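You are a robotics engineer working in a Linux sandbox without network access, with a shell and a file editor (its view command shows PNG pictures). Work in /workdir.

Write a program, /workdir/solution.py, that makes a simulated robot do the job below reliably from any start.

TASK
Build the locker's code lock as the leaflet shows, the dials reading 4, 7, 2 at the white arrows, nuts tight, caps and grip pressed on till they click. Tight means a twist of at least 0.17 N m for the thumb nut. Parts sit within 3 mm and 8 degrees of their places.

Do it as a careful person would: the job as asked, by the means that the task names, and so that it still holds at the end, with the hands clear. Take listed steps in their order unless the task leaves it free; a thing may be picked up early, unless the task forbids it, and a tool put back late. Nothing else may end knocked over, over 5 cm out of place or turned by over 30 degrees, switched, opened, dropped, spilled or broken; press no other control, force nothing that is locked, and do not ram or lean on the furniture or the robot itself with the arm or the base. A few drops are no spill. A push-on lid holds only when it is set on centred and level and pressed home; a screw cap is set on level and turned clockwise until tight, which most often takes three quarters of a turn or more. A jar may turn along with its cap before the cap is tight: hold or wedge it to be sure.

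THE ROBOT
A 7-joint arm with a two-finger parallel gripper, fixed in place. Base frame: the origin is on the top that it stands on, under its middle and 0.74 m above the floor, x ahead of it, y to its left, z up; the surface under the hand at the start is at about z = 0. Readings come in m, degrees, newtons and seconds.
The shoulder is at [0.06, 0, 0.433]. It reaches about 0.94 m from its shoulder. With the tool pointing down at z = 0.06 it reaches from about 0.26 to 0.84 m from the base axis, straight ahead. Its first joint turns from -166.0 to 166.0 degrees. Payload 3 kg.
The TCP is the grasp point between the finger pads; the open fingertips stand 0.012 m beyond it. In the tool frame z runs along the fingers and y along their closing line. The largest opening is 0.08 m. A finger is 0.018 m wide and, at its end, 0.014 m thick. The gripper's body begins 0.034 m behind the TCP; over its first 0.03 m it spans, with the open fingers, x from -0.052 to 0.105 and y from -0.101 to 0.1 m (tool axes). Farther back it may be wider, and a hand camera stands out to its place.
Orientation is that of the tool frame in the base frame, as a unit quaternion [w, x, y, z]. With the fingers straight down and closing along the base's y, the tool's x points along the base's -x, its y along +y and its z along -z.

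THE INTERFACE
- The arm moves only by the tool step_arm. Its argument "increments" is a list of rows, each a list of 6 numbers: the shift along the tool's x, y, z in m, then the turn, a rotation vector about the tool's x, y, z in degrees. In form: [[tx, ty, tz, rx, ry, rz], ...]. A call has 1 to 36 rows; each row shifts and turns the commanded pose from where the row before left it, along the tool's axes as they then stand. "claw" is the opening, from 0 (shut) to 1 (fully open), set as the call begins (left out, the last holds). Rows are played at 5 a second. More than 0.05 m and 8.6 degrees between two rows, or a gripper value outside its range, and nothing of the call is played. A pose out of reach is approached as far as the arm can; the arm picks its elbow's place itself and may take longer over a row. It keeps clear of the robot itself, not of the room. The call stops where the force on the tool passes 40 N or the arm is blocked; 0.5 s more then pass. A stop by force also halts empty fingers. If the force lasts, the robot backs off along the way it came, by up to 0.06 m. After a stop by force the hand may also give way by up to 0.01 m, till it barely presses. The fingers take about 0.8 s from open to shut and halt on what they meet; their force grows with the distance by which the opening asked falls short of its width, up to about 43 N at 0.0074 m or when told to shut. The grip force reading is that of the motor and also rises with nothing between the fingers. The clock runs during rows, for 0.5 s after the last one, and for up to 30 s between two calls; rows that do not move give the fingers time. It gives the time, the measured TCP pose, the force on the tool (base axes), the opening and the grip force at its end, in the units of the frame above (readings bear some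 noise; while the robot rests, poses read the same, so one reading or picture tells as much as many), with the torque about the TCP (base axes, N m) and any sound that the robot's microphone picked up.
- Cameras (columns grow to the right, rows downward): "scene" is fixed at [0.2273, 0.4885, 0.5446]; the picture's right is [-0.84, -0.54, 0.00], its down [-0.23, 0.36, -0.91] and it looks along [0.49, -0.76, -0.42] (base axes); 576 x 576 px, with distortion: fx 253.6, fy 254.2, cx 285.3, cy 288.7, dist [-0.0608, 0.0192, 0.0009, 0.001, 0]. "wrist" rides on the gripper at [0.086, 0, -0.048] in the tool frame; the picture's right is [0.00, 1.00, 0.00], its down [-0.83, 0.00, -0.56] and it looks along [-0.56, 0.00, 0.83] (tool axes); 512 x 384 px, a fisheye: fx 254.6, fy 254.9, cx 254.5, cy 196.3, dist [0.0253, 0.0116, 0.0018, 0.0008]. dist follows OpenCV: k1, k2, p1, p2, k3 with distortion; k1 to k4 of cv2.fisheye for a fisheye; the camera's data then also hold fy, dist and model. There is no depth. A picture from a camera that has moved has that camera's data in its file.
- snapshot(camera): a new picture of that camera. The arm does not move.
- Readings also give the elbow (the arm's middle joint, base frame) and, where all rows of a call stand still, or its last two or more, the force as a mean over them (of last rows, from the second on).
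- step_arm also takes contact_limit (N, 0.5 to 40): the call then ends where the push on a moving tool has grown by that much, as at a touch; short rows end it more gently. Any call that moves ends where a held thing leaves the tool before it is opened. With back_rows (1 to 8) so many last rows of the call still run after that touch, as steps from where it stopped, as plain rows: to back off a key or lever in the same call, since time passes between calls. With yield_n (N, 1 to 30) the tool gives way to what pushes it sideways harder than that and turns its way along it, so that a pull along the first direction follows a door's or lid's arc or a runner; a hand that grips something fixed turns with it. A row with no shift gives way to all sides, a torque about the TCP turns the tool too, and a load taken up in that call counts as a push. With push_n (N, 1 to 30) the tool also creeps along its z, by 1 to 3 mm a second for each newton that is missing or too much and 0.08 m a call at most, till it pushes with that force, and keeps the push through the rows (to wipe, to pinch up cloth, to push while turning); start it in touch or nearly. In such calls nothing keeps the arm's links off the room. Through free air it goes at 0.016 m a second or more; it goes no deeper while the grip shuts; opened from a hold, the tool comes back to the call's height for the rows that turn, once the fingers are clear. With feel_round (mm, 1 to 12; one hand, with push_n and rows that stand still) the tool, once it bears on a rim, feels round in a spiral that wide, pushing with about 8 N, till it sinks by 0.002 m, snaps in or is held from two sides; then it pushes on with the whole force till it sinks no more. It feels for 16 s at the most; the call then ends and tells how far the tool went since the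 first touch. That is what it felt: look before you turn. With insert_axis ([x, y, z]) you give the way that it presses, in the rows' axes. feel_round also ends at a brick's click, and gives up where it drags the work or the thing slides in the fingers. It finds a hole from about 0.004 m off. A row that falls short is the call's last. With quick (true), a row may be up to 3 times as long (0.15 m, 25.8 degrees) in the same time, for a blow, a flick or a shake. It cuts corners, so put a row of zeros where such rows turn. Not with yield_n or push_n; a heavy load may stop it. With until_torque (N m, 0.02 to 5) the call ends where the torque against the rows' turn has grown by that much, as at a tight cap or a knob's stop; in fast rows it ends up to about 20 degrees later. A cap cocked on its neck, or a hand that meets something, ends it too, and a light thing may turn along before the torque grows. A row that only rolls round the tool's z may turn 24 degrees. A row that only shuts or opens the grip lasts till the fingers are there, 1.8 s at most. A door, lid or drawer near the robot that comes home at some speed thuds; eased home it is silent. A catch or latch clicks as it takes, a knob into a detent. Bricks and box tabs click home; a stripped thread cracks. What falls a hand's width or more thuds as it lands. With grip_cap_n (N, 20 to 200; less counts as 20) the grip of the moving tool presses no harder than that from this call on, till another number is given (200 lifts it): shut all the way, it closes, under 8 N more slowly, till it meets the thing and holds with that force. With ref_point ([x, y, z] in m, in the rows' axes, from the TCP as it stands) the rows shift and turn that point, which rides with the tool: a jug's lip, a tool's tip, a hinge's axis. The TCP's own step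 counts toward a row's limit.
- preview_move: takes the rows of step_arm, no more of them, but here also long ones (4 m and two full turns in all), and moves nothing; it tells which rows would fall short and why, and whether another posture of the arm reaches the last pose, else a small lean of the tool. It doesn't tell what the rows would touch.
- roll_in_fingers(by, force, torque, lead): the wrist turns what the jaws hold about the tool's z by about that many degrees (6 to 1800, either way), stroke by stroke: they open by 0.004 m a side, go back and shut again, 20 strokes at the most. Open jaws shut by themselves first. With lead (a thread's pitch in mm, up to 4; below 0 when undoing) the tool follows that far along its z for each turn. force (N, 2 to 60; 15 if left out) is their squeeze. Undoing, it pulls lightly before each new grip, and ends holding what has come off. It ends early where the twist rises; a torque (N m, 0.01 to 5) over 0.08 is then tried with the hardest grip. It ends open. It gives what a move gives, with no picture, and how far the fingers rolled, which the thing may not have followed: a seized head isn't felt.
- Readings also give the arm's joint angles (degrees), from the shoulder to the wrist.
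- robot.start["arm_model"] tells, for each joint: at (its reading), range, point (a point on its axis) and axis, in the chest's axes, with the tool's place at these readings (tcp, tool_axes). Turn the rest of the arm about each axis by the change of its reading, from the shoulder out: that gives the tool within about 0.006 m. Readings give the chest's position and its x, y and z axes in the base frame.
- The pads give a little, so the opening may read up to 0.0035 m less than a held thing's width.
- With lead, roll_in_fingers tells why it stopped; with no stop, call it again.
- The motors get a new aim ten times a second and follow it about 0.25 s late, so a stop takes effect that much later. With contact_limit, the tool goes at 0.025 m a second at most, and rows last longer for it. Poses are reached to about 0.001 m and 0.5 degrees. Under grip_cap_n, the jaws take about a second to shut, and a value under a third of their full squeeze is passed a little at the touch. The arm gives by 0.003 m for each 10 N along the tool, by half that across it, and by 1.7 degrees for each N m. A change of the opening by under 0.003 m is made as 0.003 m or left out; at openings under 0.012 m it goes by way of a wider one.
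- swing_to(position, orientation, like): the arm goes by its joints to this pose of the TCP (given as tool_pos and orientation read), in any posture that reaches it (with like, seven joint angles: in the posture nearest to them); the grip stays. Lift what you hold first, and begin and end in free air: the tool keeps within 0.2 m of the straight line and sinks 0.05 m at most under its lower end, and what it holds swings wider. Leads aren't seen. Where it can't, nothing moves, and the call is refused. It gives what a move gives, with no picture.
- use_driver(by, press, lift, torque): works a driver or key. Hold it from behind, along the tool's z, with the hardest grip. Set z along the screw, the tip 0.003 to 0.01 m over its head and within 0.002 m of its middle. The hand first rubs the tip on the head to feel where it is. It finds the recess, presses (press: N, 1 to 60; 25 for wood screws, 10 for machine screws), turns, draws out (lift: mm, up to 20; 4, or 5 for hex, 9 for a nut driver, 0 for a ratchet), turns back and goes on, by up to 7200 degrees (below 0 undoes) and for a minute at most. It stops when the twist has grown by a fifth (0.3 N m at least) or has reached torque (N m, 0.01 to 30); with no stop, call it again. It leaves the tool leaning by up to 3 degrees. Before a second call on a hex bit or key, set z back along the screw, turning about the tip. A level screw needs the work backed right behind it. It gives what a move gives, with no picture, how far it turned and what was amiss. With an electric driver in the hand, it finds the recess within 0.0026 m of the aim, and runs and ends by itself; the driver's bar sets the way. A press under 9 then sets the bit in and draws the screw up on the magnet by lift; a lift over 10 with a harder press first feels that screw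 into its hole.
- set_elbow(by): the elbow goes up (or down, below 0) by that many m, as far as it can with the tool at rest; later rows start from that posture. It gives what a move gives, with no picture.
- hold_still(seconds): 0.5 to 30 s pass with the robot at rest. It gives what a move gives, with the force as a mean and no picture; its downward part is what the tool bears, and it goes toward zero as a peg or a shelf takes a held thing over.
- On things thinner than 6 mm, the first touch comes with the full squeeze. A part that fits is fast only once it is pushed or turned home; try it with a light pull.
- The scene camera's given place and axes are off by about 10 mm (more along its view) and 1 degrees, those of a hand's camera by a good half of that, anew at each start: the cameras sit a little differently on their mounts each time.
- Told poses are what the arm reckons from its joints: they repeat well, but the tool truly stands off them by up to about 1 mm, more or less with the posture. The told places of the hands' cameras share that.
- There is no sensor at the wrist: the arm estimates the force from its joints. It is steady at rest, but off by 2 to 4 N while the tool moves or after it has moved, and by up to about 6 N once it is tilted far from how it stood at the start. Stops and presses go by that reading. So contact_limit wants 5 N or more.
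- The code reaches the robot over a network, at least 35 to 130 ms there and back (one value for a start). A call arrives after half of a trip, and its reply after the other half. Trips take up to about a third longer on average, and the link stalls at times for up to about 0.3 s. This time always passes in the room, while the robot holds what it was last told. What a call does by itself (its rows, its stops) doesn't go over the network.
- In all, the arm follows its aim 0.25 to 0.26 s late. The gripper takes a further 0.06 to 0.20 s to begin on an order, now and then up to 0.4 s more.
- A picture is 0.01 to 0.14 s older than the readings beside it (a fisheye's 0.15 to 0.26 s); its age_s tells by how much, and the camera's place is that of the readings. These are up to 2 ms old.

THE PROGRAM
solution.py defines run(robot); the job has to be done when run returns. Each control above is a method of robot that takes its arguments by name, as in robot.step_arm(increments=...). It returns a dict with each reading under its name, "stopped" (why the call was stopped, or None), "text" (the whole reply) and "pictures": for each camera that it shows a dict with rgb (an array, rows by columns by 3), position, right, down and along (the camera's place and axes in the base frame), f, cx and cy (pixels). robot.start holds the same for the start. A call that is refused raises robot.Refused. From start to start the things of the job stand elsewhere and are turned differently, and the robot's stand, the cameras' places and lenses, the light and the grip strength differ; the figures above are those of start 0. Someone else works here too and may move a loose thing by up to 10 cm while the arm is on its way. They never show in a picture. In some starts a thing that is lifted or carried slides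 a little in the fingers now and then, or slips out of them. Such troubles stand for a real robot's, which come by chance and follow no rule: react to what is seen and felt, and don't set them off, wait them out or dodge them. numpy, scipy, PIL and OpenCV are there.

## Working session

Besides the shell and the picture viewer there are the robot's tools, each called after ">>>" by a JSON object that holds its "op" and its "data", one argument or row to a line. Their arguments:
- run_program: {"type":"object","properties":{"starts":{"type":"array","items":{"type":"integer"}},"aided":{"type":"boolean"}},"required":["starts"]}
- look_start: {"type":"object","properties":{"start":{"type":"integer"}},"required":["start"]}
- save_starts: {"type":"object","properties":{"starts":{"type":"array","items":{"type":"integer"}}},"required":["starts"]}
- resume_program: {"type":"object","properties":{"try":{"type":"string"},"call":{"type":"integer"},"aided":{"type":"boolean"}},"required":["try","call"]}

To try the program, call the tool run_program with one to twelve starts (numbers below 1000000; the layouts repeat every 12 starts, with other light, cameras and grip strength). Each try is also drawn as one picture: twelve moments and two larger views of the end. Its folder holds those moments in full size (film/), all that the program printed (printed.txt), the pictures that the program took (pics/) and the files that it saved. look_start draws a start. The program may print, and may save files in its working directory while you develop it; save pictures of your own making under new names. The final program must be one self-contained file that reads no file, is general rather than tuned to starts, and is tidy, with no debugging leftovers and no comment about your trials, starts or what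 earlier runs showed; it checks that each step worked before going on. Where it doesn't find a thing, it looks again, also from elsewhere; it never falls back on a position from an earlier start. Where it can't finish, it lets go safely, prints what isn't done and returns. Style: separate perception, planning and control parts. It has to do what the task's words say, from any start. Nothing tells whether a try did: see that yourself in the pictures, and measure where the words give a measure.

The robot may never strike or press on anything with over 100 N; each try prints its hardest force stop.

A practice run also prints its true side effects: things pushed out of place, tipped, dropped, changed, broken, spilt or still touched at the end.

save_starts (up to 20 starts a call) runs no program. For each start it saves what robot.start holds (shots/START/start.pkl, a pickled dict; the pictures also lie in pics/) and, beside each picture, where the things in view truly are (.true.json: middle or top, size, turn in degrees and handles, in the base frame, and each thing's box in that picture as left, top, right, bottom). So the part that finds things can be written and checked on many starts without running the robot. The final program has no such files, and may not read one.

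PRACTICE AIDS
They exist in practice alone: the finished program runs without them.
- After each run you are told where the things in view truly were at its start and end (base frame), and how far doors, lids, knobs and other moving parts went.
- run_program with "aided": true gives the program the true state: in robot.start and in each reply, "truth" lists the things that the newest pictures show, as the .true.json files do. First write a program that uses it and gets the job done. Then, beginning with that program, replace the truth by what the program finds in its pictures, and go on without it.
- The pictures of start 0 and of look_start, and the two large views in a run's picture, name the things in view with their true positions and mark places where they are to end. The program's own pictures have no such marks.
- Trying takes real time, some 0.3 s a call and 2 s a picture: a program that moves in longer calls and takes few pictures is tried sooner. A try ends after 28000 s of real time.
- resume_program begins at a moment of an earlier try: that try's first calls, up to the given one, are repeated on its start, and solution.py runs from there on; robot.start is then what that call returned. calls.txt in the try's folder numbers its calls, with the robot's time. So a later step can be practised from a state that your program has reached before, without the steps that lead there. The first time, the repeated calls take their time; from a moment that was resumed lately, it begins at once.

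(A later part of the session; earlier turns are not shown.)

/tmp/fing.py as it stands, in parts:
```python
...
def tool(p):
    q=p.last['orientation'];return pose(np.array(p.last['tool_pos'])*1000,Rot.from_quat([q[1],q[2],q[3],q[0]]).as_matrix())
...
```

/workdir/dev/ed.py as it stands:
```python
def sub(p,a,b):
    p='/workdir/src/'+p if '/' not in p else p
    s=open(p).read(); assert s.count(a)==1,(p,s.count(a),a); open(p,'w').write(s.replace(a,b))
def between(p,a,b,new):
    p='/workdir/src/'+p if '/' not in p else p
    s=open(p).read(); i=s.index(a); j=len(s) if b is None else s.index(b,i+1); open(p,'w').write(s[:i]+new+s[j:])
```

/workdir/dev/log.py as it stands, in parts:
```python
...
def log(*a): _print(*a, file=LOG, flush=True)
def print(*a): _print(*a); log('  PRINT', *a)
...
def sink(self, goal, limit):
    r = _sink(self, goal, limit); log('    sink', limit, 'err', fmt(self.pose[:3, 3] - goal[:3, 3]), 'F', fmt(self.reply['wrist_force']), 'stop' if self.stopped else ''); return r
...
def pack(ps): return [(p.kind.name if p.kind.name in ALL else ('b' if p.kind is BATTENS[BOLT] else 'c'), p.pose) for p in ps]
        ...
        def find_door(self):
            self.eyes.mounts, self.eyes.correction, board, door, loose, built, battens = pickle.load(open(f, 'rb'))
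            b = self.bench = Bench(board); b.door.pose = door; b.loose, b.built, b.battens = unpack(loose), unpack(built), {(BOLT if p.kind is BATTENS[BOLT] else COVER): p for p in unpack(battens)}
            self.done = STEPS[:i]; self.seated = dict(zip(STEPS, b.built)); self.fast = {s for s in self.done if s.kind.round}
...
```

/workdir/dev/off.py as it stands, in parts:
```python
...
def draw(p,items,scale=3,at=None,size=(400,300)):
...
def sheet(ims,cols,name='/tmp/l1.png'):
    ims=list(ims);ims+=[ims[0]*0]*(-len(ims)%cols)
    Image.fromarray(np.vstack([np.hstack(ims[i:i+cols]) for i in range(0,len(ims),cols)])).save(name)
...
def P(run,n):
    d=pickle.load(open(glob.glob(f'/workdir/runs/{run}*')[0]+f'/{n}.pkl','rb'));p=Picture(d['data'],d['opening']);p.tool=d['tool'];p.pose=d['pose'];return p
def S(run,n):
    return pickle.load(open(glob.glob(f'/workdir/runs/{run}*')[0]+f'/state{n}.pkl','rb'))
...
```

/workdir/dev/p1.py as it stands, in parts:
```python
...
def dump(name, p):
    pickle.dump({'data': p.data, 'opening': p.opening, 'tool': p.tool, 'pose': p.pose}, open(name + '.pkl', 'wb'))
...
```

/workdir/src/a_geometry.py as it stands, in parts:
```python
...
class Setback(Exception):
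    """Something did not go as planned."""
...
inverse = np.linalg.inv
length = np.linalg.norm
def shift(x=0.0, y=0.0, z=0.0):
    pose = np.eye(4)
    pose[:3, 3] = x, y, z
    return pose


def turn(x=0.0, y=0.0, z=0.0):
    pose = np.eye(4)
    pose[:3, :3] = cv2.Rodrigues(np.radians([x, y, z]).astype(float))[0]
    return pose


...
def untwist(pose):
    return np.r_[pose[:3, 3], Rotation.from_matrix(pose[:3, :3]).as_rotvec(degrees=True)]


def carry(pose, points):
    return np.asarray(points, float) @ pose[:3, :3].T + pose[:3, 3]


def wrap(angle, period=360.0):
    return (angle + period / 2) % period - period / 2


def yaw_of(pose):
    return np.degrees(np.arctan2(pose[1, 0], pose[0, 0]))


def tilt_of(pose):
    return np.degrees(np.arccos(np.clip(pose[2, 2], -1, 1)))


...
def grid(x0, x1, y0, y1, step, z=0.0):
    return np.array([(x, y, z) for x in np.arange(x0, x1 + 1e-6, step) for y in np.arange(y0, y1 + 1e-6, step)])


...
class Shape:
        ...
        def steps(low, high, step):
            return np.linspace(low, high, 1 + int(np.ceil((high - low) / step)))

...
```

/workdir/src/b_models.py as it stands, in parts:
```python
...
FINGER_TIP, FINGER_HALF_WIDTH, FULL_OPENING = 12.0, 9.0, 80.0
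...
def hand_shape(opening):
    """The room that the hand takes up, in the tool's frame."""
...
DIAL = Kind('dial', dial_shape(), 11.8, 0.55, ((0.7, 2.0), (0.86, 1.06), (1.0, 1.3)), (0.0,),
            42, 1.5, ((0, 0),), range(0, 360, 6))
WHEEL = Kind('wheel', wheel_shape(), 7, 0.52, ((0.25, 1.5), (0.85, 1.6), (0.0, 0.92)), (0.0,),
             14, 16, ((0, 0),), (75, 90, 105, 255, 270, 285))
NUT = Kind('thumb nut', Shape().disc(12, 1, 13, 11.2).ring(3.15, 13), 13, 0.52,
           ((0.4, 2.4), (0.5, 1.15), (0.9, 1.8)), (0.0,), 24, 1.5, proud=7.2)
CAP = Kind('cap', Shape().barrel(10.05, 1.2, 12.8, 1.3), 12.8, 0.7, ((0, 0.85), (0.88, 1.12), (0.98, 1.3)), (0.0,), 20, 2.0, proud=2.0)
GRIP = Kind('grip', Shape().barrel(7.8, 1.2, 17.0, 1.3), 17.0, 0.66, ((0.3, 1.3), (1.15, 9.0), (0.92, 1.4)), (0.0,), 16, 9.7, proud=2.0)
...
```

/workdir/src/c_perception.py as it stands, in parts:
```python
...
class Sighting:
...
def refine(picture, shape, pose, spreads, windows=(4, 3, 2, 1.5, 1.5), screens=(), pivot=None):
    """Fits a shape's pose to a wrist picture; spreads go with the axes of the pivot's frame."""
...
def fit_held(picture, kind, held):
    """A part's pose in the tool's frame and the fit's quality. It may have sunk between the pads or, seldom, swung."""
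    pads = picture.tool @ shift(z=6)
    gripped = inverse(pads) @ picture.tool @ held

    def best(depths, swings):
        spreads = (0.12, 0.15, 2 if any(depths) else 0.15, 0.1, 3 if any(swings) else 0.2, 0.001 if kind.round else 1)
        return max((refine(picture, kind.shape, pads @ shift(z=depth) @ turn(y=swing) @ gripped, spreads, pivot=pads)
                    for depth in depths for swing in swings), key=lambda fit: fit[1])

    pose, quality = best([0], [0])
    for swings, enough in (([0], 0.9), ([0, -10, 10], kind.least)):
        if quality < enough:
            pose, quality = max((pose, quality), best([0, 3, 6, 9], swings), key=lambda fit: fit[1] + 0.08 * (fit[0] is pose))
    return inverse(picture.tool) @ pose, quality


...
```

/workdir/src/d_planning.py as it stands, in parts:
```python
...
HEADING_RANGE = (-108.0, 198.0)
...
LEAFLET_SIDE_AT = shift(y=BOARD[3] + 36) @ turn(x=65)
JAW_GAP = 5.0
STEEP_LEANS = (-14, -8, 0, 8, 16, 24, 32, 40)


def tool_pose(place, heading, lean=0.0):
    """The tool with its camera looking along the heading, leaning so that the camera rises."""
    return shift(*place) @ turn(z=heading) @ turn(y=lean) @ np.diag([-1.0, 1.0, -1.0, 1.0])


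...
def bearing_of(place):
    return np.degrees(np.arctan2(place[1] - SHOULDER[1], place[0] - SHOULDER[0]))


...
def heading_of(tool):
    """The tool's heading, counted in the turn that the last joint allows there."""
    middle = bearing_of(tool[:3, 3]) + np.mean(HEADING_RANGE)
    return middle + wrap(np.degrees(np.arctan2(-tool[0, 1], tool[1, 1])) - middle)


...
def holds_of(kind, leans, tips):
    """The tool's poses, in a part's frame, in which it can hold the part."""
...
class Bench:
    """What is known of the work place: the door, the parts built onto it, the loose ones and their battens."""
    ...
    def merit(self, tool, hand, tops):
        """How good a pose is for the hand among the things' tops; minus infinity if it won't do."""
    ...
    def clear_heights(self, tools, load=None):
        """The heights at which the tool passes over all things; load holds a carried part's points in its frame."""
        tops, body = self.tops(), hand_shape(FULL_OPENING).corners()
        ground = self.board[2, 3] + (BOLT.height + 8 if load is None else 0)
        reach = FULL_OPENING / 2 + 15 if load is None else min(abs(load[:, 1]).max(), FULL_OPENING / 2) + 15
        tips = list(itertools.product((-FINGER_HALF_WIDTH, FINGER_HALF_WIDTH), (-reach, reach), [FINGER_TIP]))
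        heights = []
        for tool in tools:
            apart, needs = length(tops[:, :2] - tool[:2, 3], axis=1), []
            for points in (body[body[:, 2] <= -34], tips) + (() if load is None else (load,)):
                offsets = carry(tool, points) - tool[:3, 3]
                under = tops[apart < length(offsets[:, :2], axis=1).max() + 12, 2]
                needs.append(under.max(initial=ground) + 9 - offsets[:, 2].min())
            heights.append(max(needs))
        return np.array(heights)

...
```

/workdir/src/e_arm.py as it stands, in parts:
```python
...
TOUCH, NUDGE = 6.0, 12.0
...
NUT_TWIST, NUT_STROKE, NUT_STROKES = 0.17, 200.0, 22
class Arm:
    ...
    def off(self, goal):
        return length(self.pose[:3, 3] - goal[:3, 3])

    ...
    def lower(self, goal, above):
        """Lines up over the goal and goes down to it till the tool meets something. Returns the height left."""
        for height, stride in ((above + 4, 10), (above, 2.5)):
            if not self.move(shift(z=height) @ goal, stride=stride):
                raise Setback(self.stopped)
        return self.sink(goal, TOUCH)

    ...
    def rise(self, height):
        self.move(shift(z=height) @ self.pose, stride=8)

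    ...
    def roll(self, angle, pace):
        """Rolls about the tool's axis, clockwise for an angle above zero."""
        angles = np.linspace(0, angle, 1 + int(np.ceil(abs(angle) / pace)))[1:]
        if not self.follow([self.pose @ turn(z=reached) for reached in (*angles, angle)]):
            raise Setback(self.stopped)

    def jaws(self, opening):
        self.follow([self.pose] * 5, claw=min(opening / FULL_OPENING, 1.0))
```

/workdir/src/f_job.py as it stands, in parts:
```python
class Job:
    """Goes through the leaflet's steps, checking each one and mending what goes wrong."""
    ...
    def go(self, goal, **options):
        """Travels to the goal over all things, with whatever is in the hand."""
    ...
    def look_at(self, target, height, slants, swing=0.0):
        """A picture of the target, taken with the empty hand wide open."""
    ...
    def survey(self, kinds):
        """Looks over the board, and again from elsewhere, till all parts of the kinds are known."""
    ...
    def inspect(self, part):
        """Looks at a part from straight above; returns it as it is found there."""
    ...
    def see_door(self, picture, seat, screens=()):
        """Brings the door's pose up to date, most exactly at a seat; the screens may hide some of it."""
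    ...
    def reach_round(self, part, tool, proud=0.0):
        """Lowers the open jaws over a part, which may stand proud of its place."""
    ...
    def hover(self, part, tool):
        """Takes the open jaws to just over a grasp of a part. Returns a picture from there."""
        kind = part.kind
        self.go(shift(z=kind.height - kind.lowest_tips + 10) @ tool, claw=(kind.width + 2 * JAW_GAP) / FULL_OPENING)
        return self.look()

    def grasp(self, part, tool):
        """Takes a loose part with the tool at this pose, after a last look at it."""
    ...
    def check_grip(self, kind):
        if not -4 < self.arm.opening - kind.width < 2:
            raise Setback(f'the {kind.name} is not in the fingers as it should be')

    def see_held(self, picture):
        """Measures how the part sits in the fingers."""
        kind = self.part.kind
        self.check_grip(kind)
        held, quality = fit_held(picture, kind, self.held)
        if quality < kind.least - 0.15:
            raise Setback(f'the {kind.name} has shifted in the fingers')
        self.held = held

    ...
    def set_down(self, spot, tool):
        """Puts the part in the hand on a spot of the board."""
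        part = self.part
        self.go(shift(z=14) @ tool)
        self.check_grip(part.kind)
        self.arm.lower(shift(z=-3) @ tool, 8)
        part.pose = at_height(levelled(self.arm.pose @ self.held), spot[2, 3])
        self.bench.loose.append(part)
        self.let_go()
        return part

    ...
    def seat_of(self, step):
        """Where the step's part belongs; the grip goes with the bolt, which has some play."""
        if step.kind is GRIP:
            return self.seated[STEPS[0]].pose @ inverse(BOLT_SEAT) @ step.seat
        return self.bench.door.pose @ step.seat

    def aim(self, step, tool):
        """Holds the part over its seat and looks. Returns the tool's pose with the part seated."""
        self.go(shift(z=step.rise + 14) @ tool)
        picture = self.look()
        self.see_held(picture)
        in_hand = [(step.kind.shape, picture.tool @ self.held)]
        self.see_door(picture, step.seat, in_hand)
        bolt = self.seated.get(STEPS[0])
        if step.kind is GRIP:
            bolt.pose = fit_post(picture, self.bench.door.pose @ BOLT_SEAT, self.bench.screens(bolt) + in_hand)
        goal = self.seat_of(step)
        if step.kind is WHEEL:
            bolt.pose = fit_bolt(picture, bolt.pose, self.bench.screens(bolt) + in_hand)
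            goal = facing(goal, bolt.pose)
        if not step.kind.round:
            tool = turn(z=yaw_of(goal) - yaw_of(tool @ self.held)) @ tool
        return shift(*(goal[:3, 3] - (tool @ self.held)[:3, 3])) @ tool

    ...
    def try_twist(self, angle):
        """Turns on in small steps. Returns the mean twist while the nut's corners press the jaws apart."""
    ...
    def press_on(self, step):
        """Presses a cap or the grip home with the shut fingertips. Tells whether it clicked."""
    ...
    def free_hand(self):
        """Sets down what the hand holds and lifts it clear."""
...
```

```bash
cd /workdir && cat > /tmp/e.py <<'EOF'
exec(open('/workdir/dev/ed.py').read())
between('f_job.py',"    def try_twist(","    def press_on(",'''    def try_twist(self, angle):
        """Turns on in small steps. Returns the torque read where the nut's corners press the jaws apart."""
        arm, readings = self.arm, []
        for _ in range(10):
            arm.roll(angle / 10, 8)
            readings.append((arm.opening, arm.torque))
        openings, torques = np.transpose(readings)
        start = np.argmax(openings[2:] - openings[:-2])
        return torques[start:start + 3].mean()

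    def stroke(self):
        """Grips the nut and turns. Returns the angle turned and, if the nut stood fast, the torque read."""
        arm = self.arm
        arm.jaws(0)
        self.check_grip(NUT)
        narrowest = arm.opening
        for turned in np.linspace(0, NUT_STROKE, 5)[1:]:
            arm.roll(NUT_STROKE / 4, 13)
            narrowest = min(narrowest, arm.opening)
            if arm.opening > narrowest + 0.3:
                return turned + 40, self.try_twist(40)
        return NUT_STROKE, None

    def screw_on(self, step):
        """Runs the nut down its stud, stroke by stroke, and tightens it. Tells whether the twist was enough."""
        arm, nut, idle = self.arm, self.seated[step], []

        def grasp_pose():
            place = carry(self.seat_of(step), (0, 0, NUT.tips + FINGER_TIP + 1.5))
            return tool_pose(place, bearing_of(place) + np.mean(HEADING_RANGE))

        self.see_door(self.hover(nut, shift(z=NUT.proud) @ grasp_pose()), step.seat)
        self.reach_round(nut, grasp_pose(), NUT.proud)
        arm.roll(-NUT_STROKE / 2, 20)
        for _ in range(NUT_STROKES):
            turned, torque = self.stroke()
            arm.jaws(NUT.width + 2 * JAW_GAP)
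            idle.append(arm.torque)
            arm.roll(-turned, 20)
            if torque is not None and torque - np.mean(idle) > NUT_TWIST + 0.02:
                print(f'{step.name} stands a twist of {torque - np.mean(idle):.2f} N m')
                return True
        return False

''')
EOF
python3 /tmp/e.py; cat > /tmp/v.py <<'EOF'
exec(open('/workdir/dev/off.py').read())
p=P('030_start51','p25'); st=S('030_start51',3)
held=inverse(p.tool)@st[3]; held[:3,3]=(0.2,-0.1,28); pads=p.tool@shift(z=6); g=inverse(pads)@p.tool@held
fits=[]
for z in range(0,20,3):
  for pi in range(-50,51,10):
    for x in (-4,0,4):
      T,q=refine(p,WHEEL.shape,pads@shift(x,0,z)@turn(y=pi)@g,(2,.15,2,.1,4,1),pivot=pads); fits.append((q,untwist(inverse(pads)@T@inverse(g)),T))
fits.sort(key=lambda f:-f[0])
for f in fits[:6]: print('%.2f'%f[0],f[1], carry(inverse(p.tool)@f[2],[(0,0,33),(0,0,0)]).round(1).tolist())
sheet([draw(p,[],4,carry(p.tool,(0,0,22)),(500,600)),draw(p,[(WHEEL.shape,fits[0][2])],4,carry(p.tool,(0,0,22)),(500,600))],2)
b=Bench(st[2]); b.door.pose=st[3]
print(carry(inverse(st[3]),p.tool[:3,3]), wrap(heading_of(p.tool)-yaw_of(st[3])), carry(inverse(st[3]),P('030_start51','p24').tool[:3,3]), wrap(heading_of(P('030_start51','p24').tool)-yaw_of(st[3])))
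EOF
python3 /tmp/v.py
```

```text
0.66 [ 7.31  0.16 14.89  0.39 39.12 -1.1 ] [[0.5, 0.2, 12.3], [21.3, -0.2, 37.8]]
0.62 [ 7.12  0.22 14.67 -0.25 34.27  0.83] [[1.1, 0.0, 11.5], [19.7, 0.3, 38.7]]
0.61 [ 5.06  0.21  8.9   0.08 41.93 -0.22] [[-2.2, 0.1, 6.6], [19.9, 0.1, 31.1]]
0.60 [ 4.12  0.18 10.75 -0.16 45.26  0.32] [[-3.6, 0.0, 8.9], [19.9, 0.2, 32.1]]
0.58 [ 2.7   0.11 11.19 -0.01 42.65  0.  ] [[-4.6, -0.0, 9.0], [17.8, 0.0, 33.2]]
0.54 [-1.74 -0.27 16.56 -0.09 46.66  0.29] [[-9.6, -0.4, 14.9], [14.4, -0.3, 37.5]]
[ 50.35   2.37 101.93] -90.14045322522855 [-189.75  100.46   54.7 ] 10.952321980373881
```

View /tmp/l1.png

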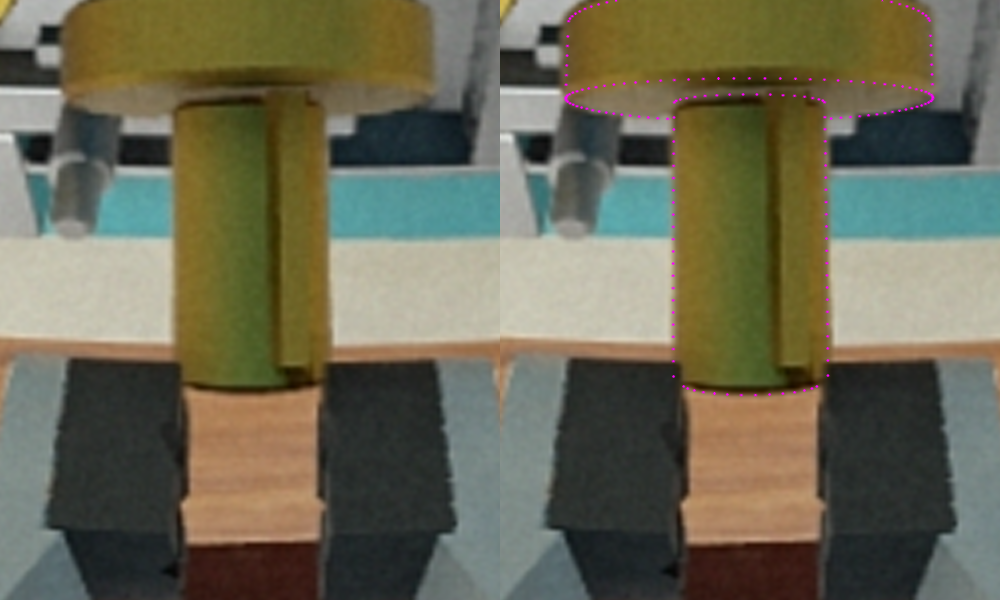

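```bash
cd /workdir && cat > /tmp/e.py <<'EOF'
exec(open('/workdir/dev/ed.py').read())
sub('c_perception.py',"best([0, 3, 6, 9], swings)","best(range(0, 16, 3), swings)")
sub('d_planning.py',"JAW_GAP = 5.0\n","JAW_GAP = 5.0\nHAND_CLEARANCE, LOAD_CLEARANCE = 9.0, 18.0\n")
sub('d_planning.py',"""                needs.append(under.max(initial=ground) + 9 - offsets[:, 2].min())""",
"""                clearance = LOAD_CLEARANCE if points is load else HAND_CLEARANCE
                needs.append(under.max(initial=ground) + clearance - offsets[:, 2].min())""")
sub('f_job.py',"self.go(shift(z=step.rise + 14) @ tool)","self.go(shift(z=step.rise + LOAD_CLEARANCE) @ tool)")
sub('f_job.py',"""        self.go(shift(z=14) @ tool)
        self.check_grip(part.kind)
        self.arm.lower(shift(z=-3) @ tool, 8)
""","""        self.go(shift(z=LOAD_CLEARANCE) @ tool)
        self.check_grip(part.kind)
        self.arm.sink(shift(z=-3) @ tool, TOUCH)
""")
sub('f_job.py',"""        if quality < kind.least - 0.15:
            raise Setback(f'the {kind.name} has shifted in the fingers')""","""        if quality < kind.least - 0.15 or tilt_of(held @ inverse(self.held)) > 5:
            raise Setback(f'the {kind.name} has shifted in the fingers')""")
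EOF
python3 /tmp/e.py
cat > dev/x11.py <<'EOF'

DROPS = [(WHEEL, -127, 20, 55, 0), (WHEEL, -200, -90, 0, 1), (WHEEL, -30, 0, 78, 0), (DIAL, 125, 35, 55, 0), (DIAL, 60, 140, 0, 1), (DIAL, 110, -105, 0, 1),
         (CAP, 110, -25, 60, 0), (CAP, 250, -90, 0, 1), (CAP, -60, -105, 0, 1), (NUT, -105, -45, 60, 0), (NUT, -100, 140, 0, 1), (GRIP, -330, -80, 0, 1)]
def build(self):
    self.find_door(); b = self.bench; arm = self.arm
    for kind, x, y, z, tip in DROPS:
        try:
            self.survey([])
            part = self.inspect(min((p for p in b.loose if p.kind is kind), key=lambda p: length(p.place - b.door.place)))
            for lean in ((32, 24, 16, 0) if tip else (0, 8, 16)):
                takes = b.takes(part, holds_of(kind, (lean,), kind.tips), heading_of(arm.pose))
                if takes: break
            up = max(takes, key=lambda t: t[0])[2]
            self.grasp(part, up)
            place = carry(b.board, (x, y, z))
            if tip: tools = [tool_pose(place + (0, 0, 75), bearing_of(place) + h, lean - 88) for h in range(-60, 150, 15)]
            else: tools = [shift(*place) @ turn(z=h) @ inverse(self.held) for h in range(0, 360, 15)]
            hand, tops = hand_shape(50), b.tops()
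            self.go(max(tools, key=lambda t: b.merit(t, hand, tops) - abs(heading_of(t) - heading_of(up)) / 500))
            log('DROP', kind.name, x, y, 'lean', lean, 'tilt %.0f' % tilt_of(arm.pose @ self.held))
            arm.jaws(70); self.held = None; arm.rise(50)
            target = carry(b.board, (x, y, 10))
            self.look_at(target, 190, (0, 8, 16, 25)); self.look_at(target, 150, (28, 20, 35), 120)
        except Setback as e:
            log('  SETBACK', e); self.free_hand()
    pickle.dump((self.eyes.mounts, self.eyes.correction, b.board, b.door.pose, pack(b.loose), pack(b.built), pack(b.battens.values())), open('state0.pkl', 'wb'))
    for t in carry(b.board, grid(-280, 280, -60, 120, 180)): self.look_at(t, 220, (14, 24, 0))
Job.build = build
EOF
./build.sh dev/log.py dev/x11.py; echo runs/030_start50/state0.pkl | sed 's#^#/workdir/#' > dev/resume.txt; grep -n 'STEP\|pic 1[01] ' runs/030_start50/log.txt | head -20; sed -n 33,37p runs/030_start50/calls.txt
```

```text
12:  pic 10 survey c29 J -22 -10 1 172 1 18 -188
14:  pic 11 survey c33 J -34 10 -2 163 2 8 -24
16:STEP 0 the bolt call~33 t 78.8
39:STEP 1 the left wheel call~70 t 154.0
54:STEP 2 the middle wheel call~90 t 191.8
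69:STEP 3 the right wheel call~111 t 232.2
84:STEP 4 the cover call~134 t 278.7
100:STEP 5 the left nut call~157 t 326.1
131:STEP 6 the right nut call~274 t 543.3
168:STEP 7 the left dial call~404 t 782.2
182:STEP 8 the middle dial call~424 t 821.4
189:STEP 8 the middle dial call~431 t 836.5
194:STEP 8 the middle dial call~434 t 842.9
208:STEP 9 the right dial call~455 t 881.5
222:STEP 10 the left cap call~481 t 934.7
241:STEP 11 the middle cap call~508 t 980.0
260:STEP 12 the right cap call~537 t 1031.7
285:STEP 13 the grip call~580 t 1108.6
305:STEP 7 the left dial call~607 t 1158.7
310:STEP 8 the middle dial call~609 t 1161.7
33 78.9 s snapshot
34 88.3 s step_arm
35 91.2 s swing_to
36 94.2 s step_arm
37 94.4 s snapshot
```

```bash
cd /workdir && ls && wc -l src/*.py dev/*.py && cat build.sh
```

```text
build.sh
dev
pics
runs
shots
solution.py
src
src_ctx4
start0
   225 src/a_geometry.py
   189 src/b_models.py
   497 src/c_perception.py
   340 src/d_planning.py
   106 src/e_arm.py
   494 src/f_job.py
    46 dev/base.py
    16 dev/boltfit.py
    27 dev/cam.py
    39 dev/e1.py
     6 dev/ed.py
   127 dev/fit.py
    26 dev/heldtest.py
   121 dev/log.py
    22 dev/notch.py
    32 dev/off.py
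   166 dev/p1.py
    21 dev/plan.py
    44 dev/refit.py
     5 dev/show.py
     9 dev/sum.py
    16 dev/surv.py
    14 dev/x1.py
    21 dev/x10.py
    28 dev/x11.py
    39 dev/x2.py
     8 dev/x3.py
    23 dev/x4.py
    23 dev/x5.py
    27 dev/x6.py
    29 dev/x7.py
    16 dev/x8.py
    34 dev/x9.py
  2836 total
#!/bin/bash
# build.sh [extra dev file]
cd /workdir; cat src/[a-z]_*.py $@ > solution.py
```

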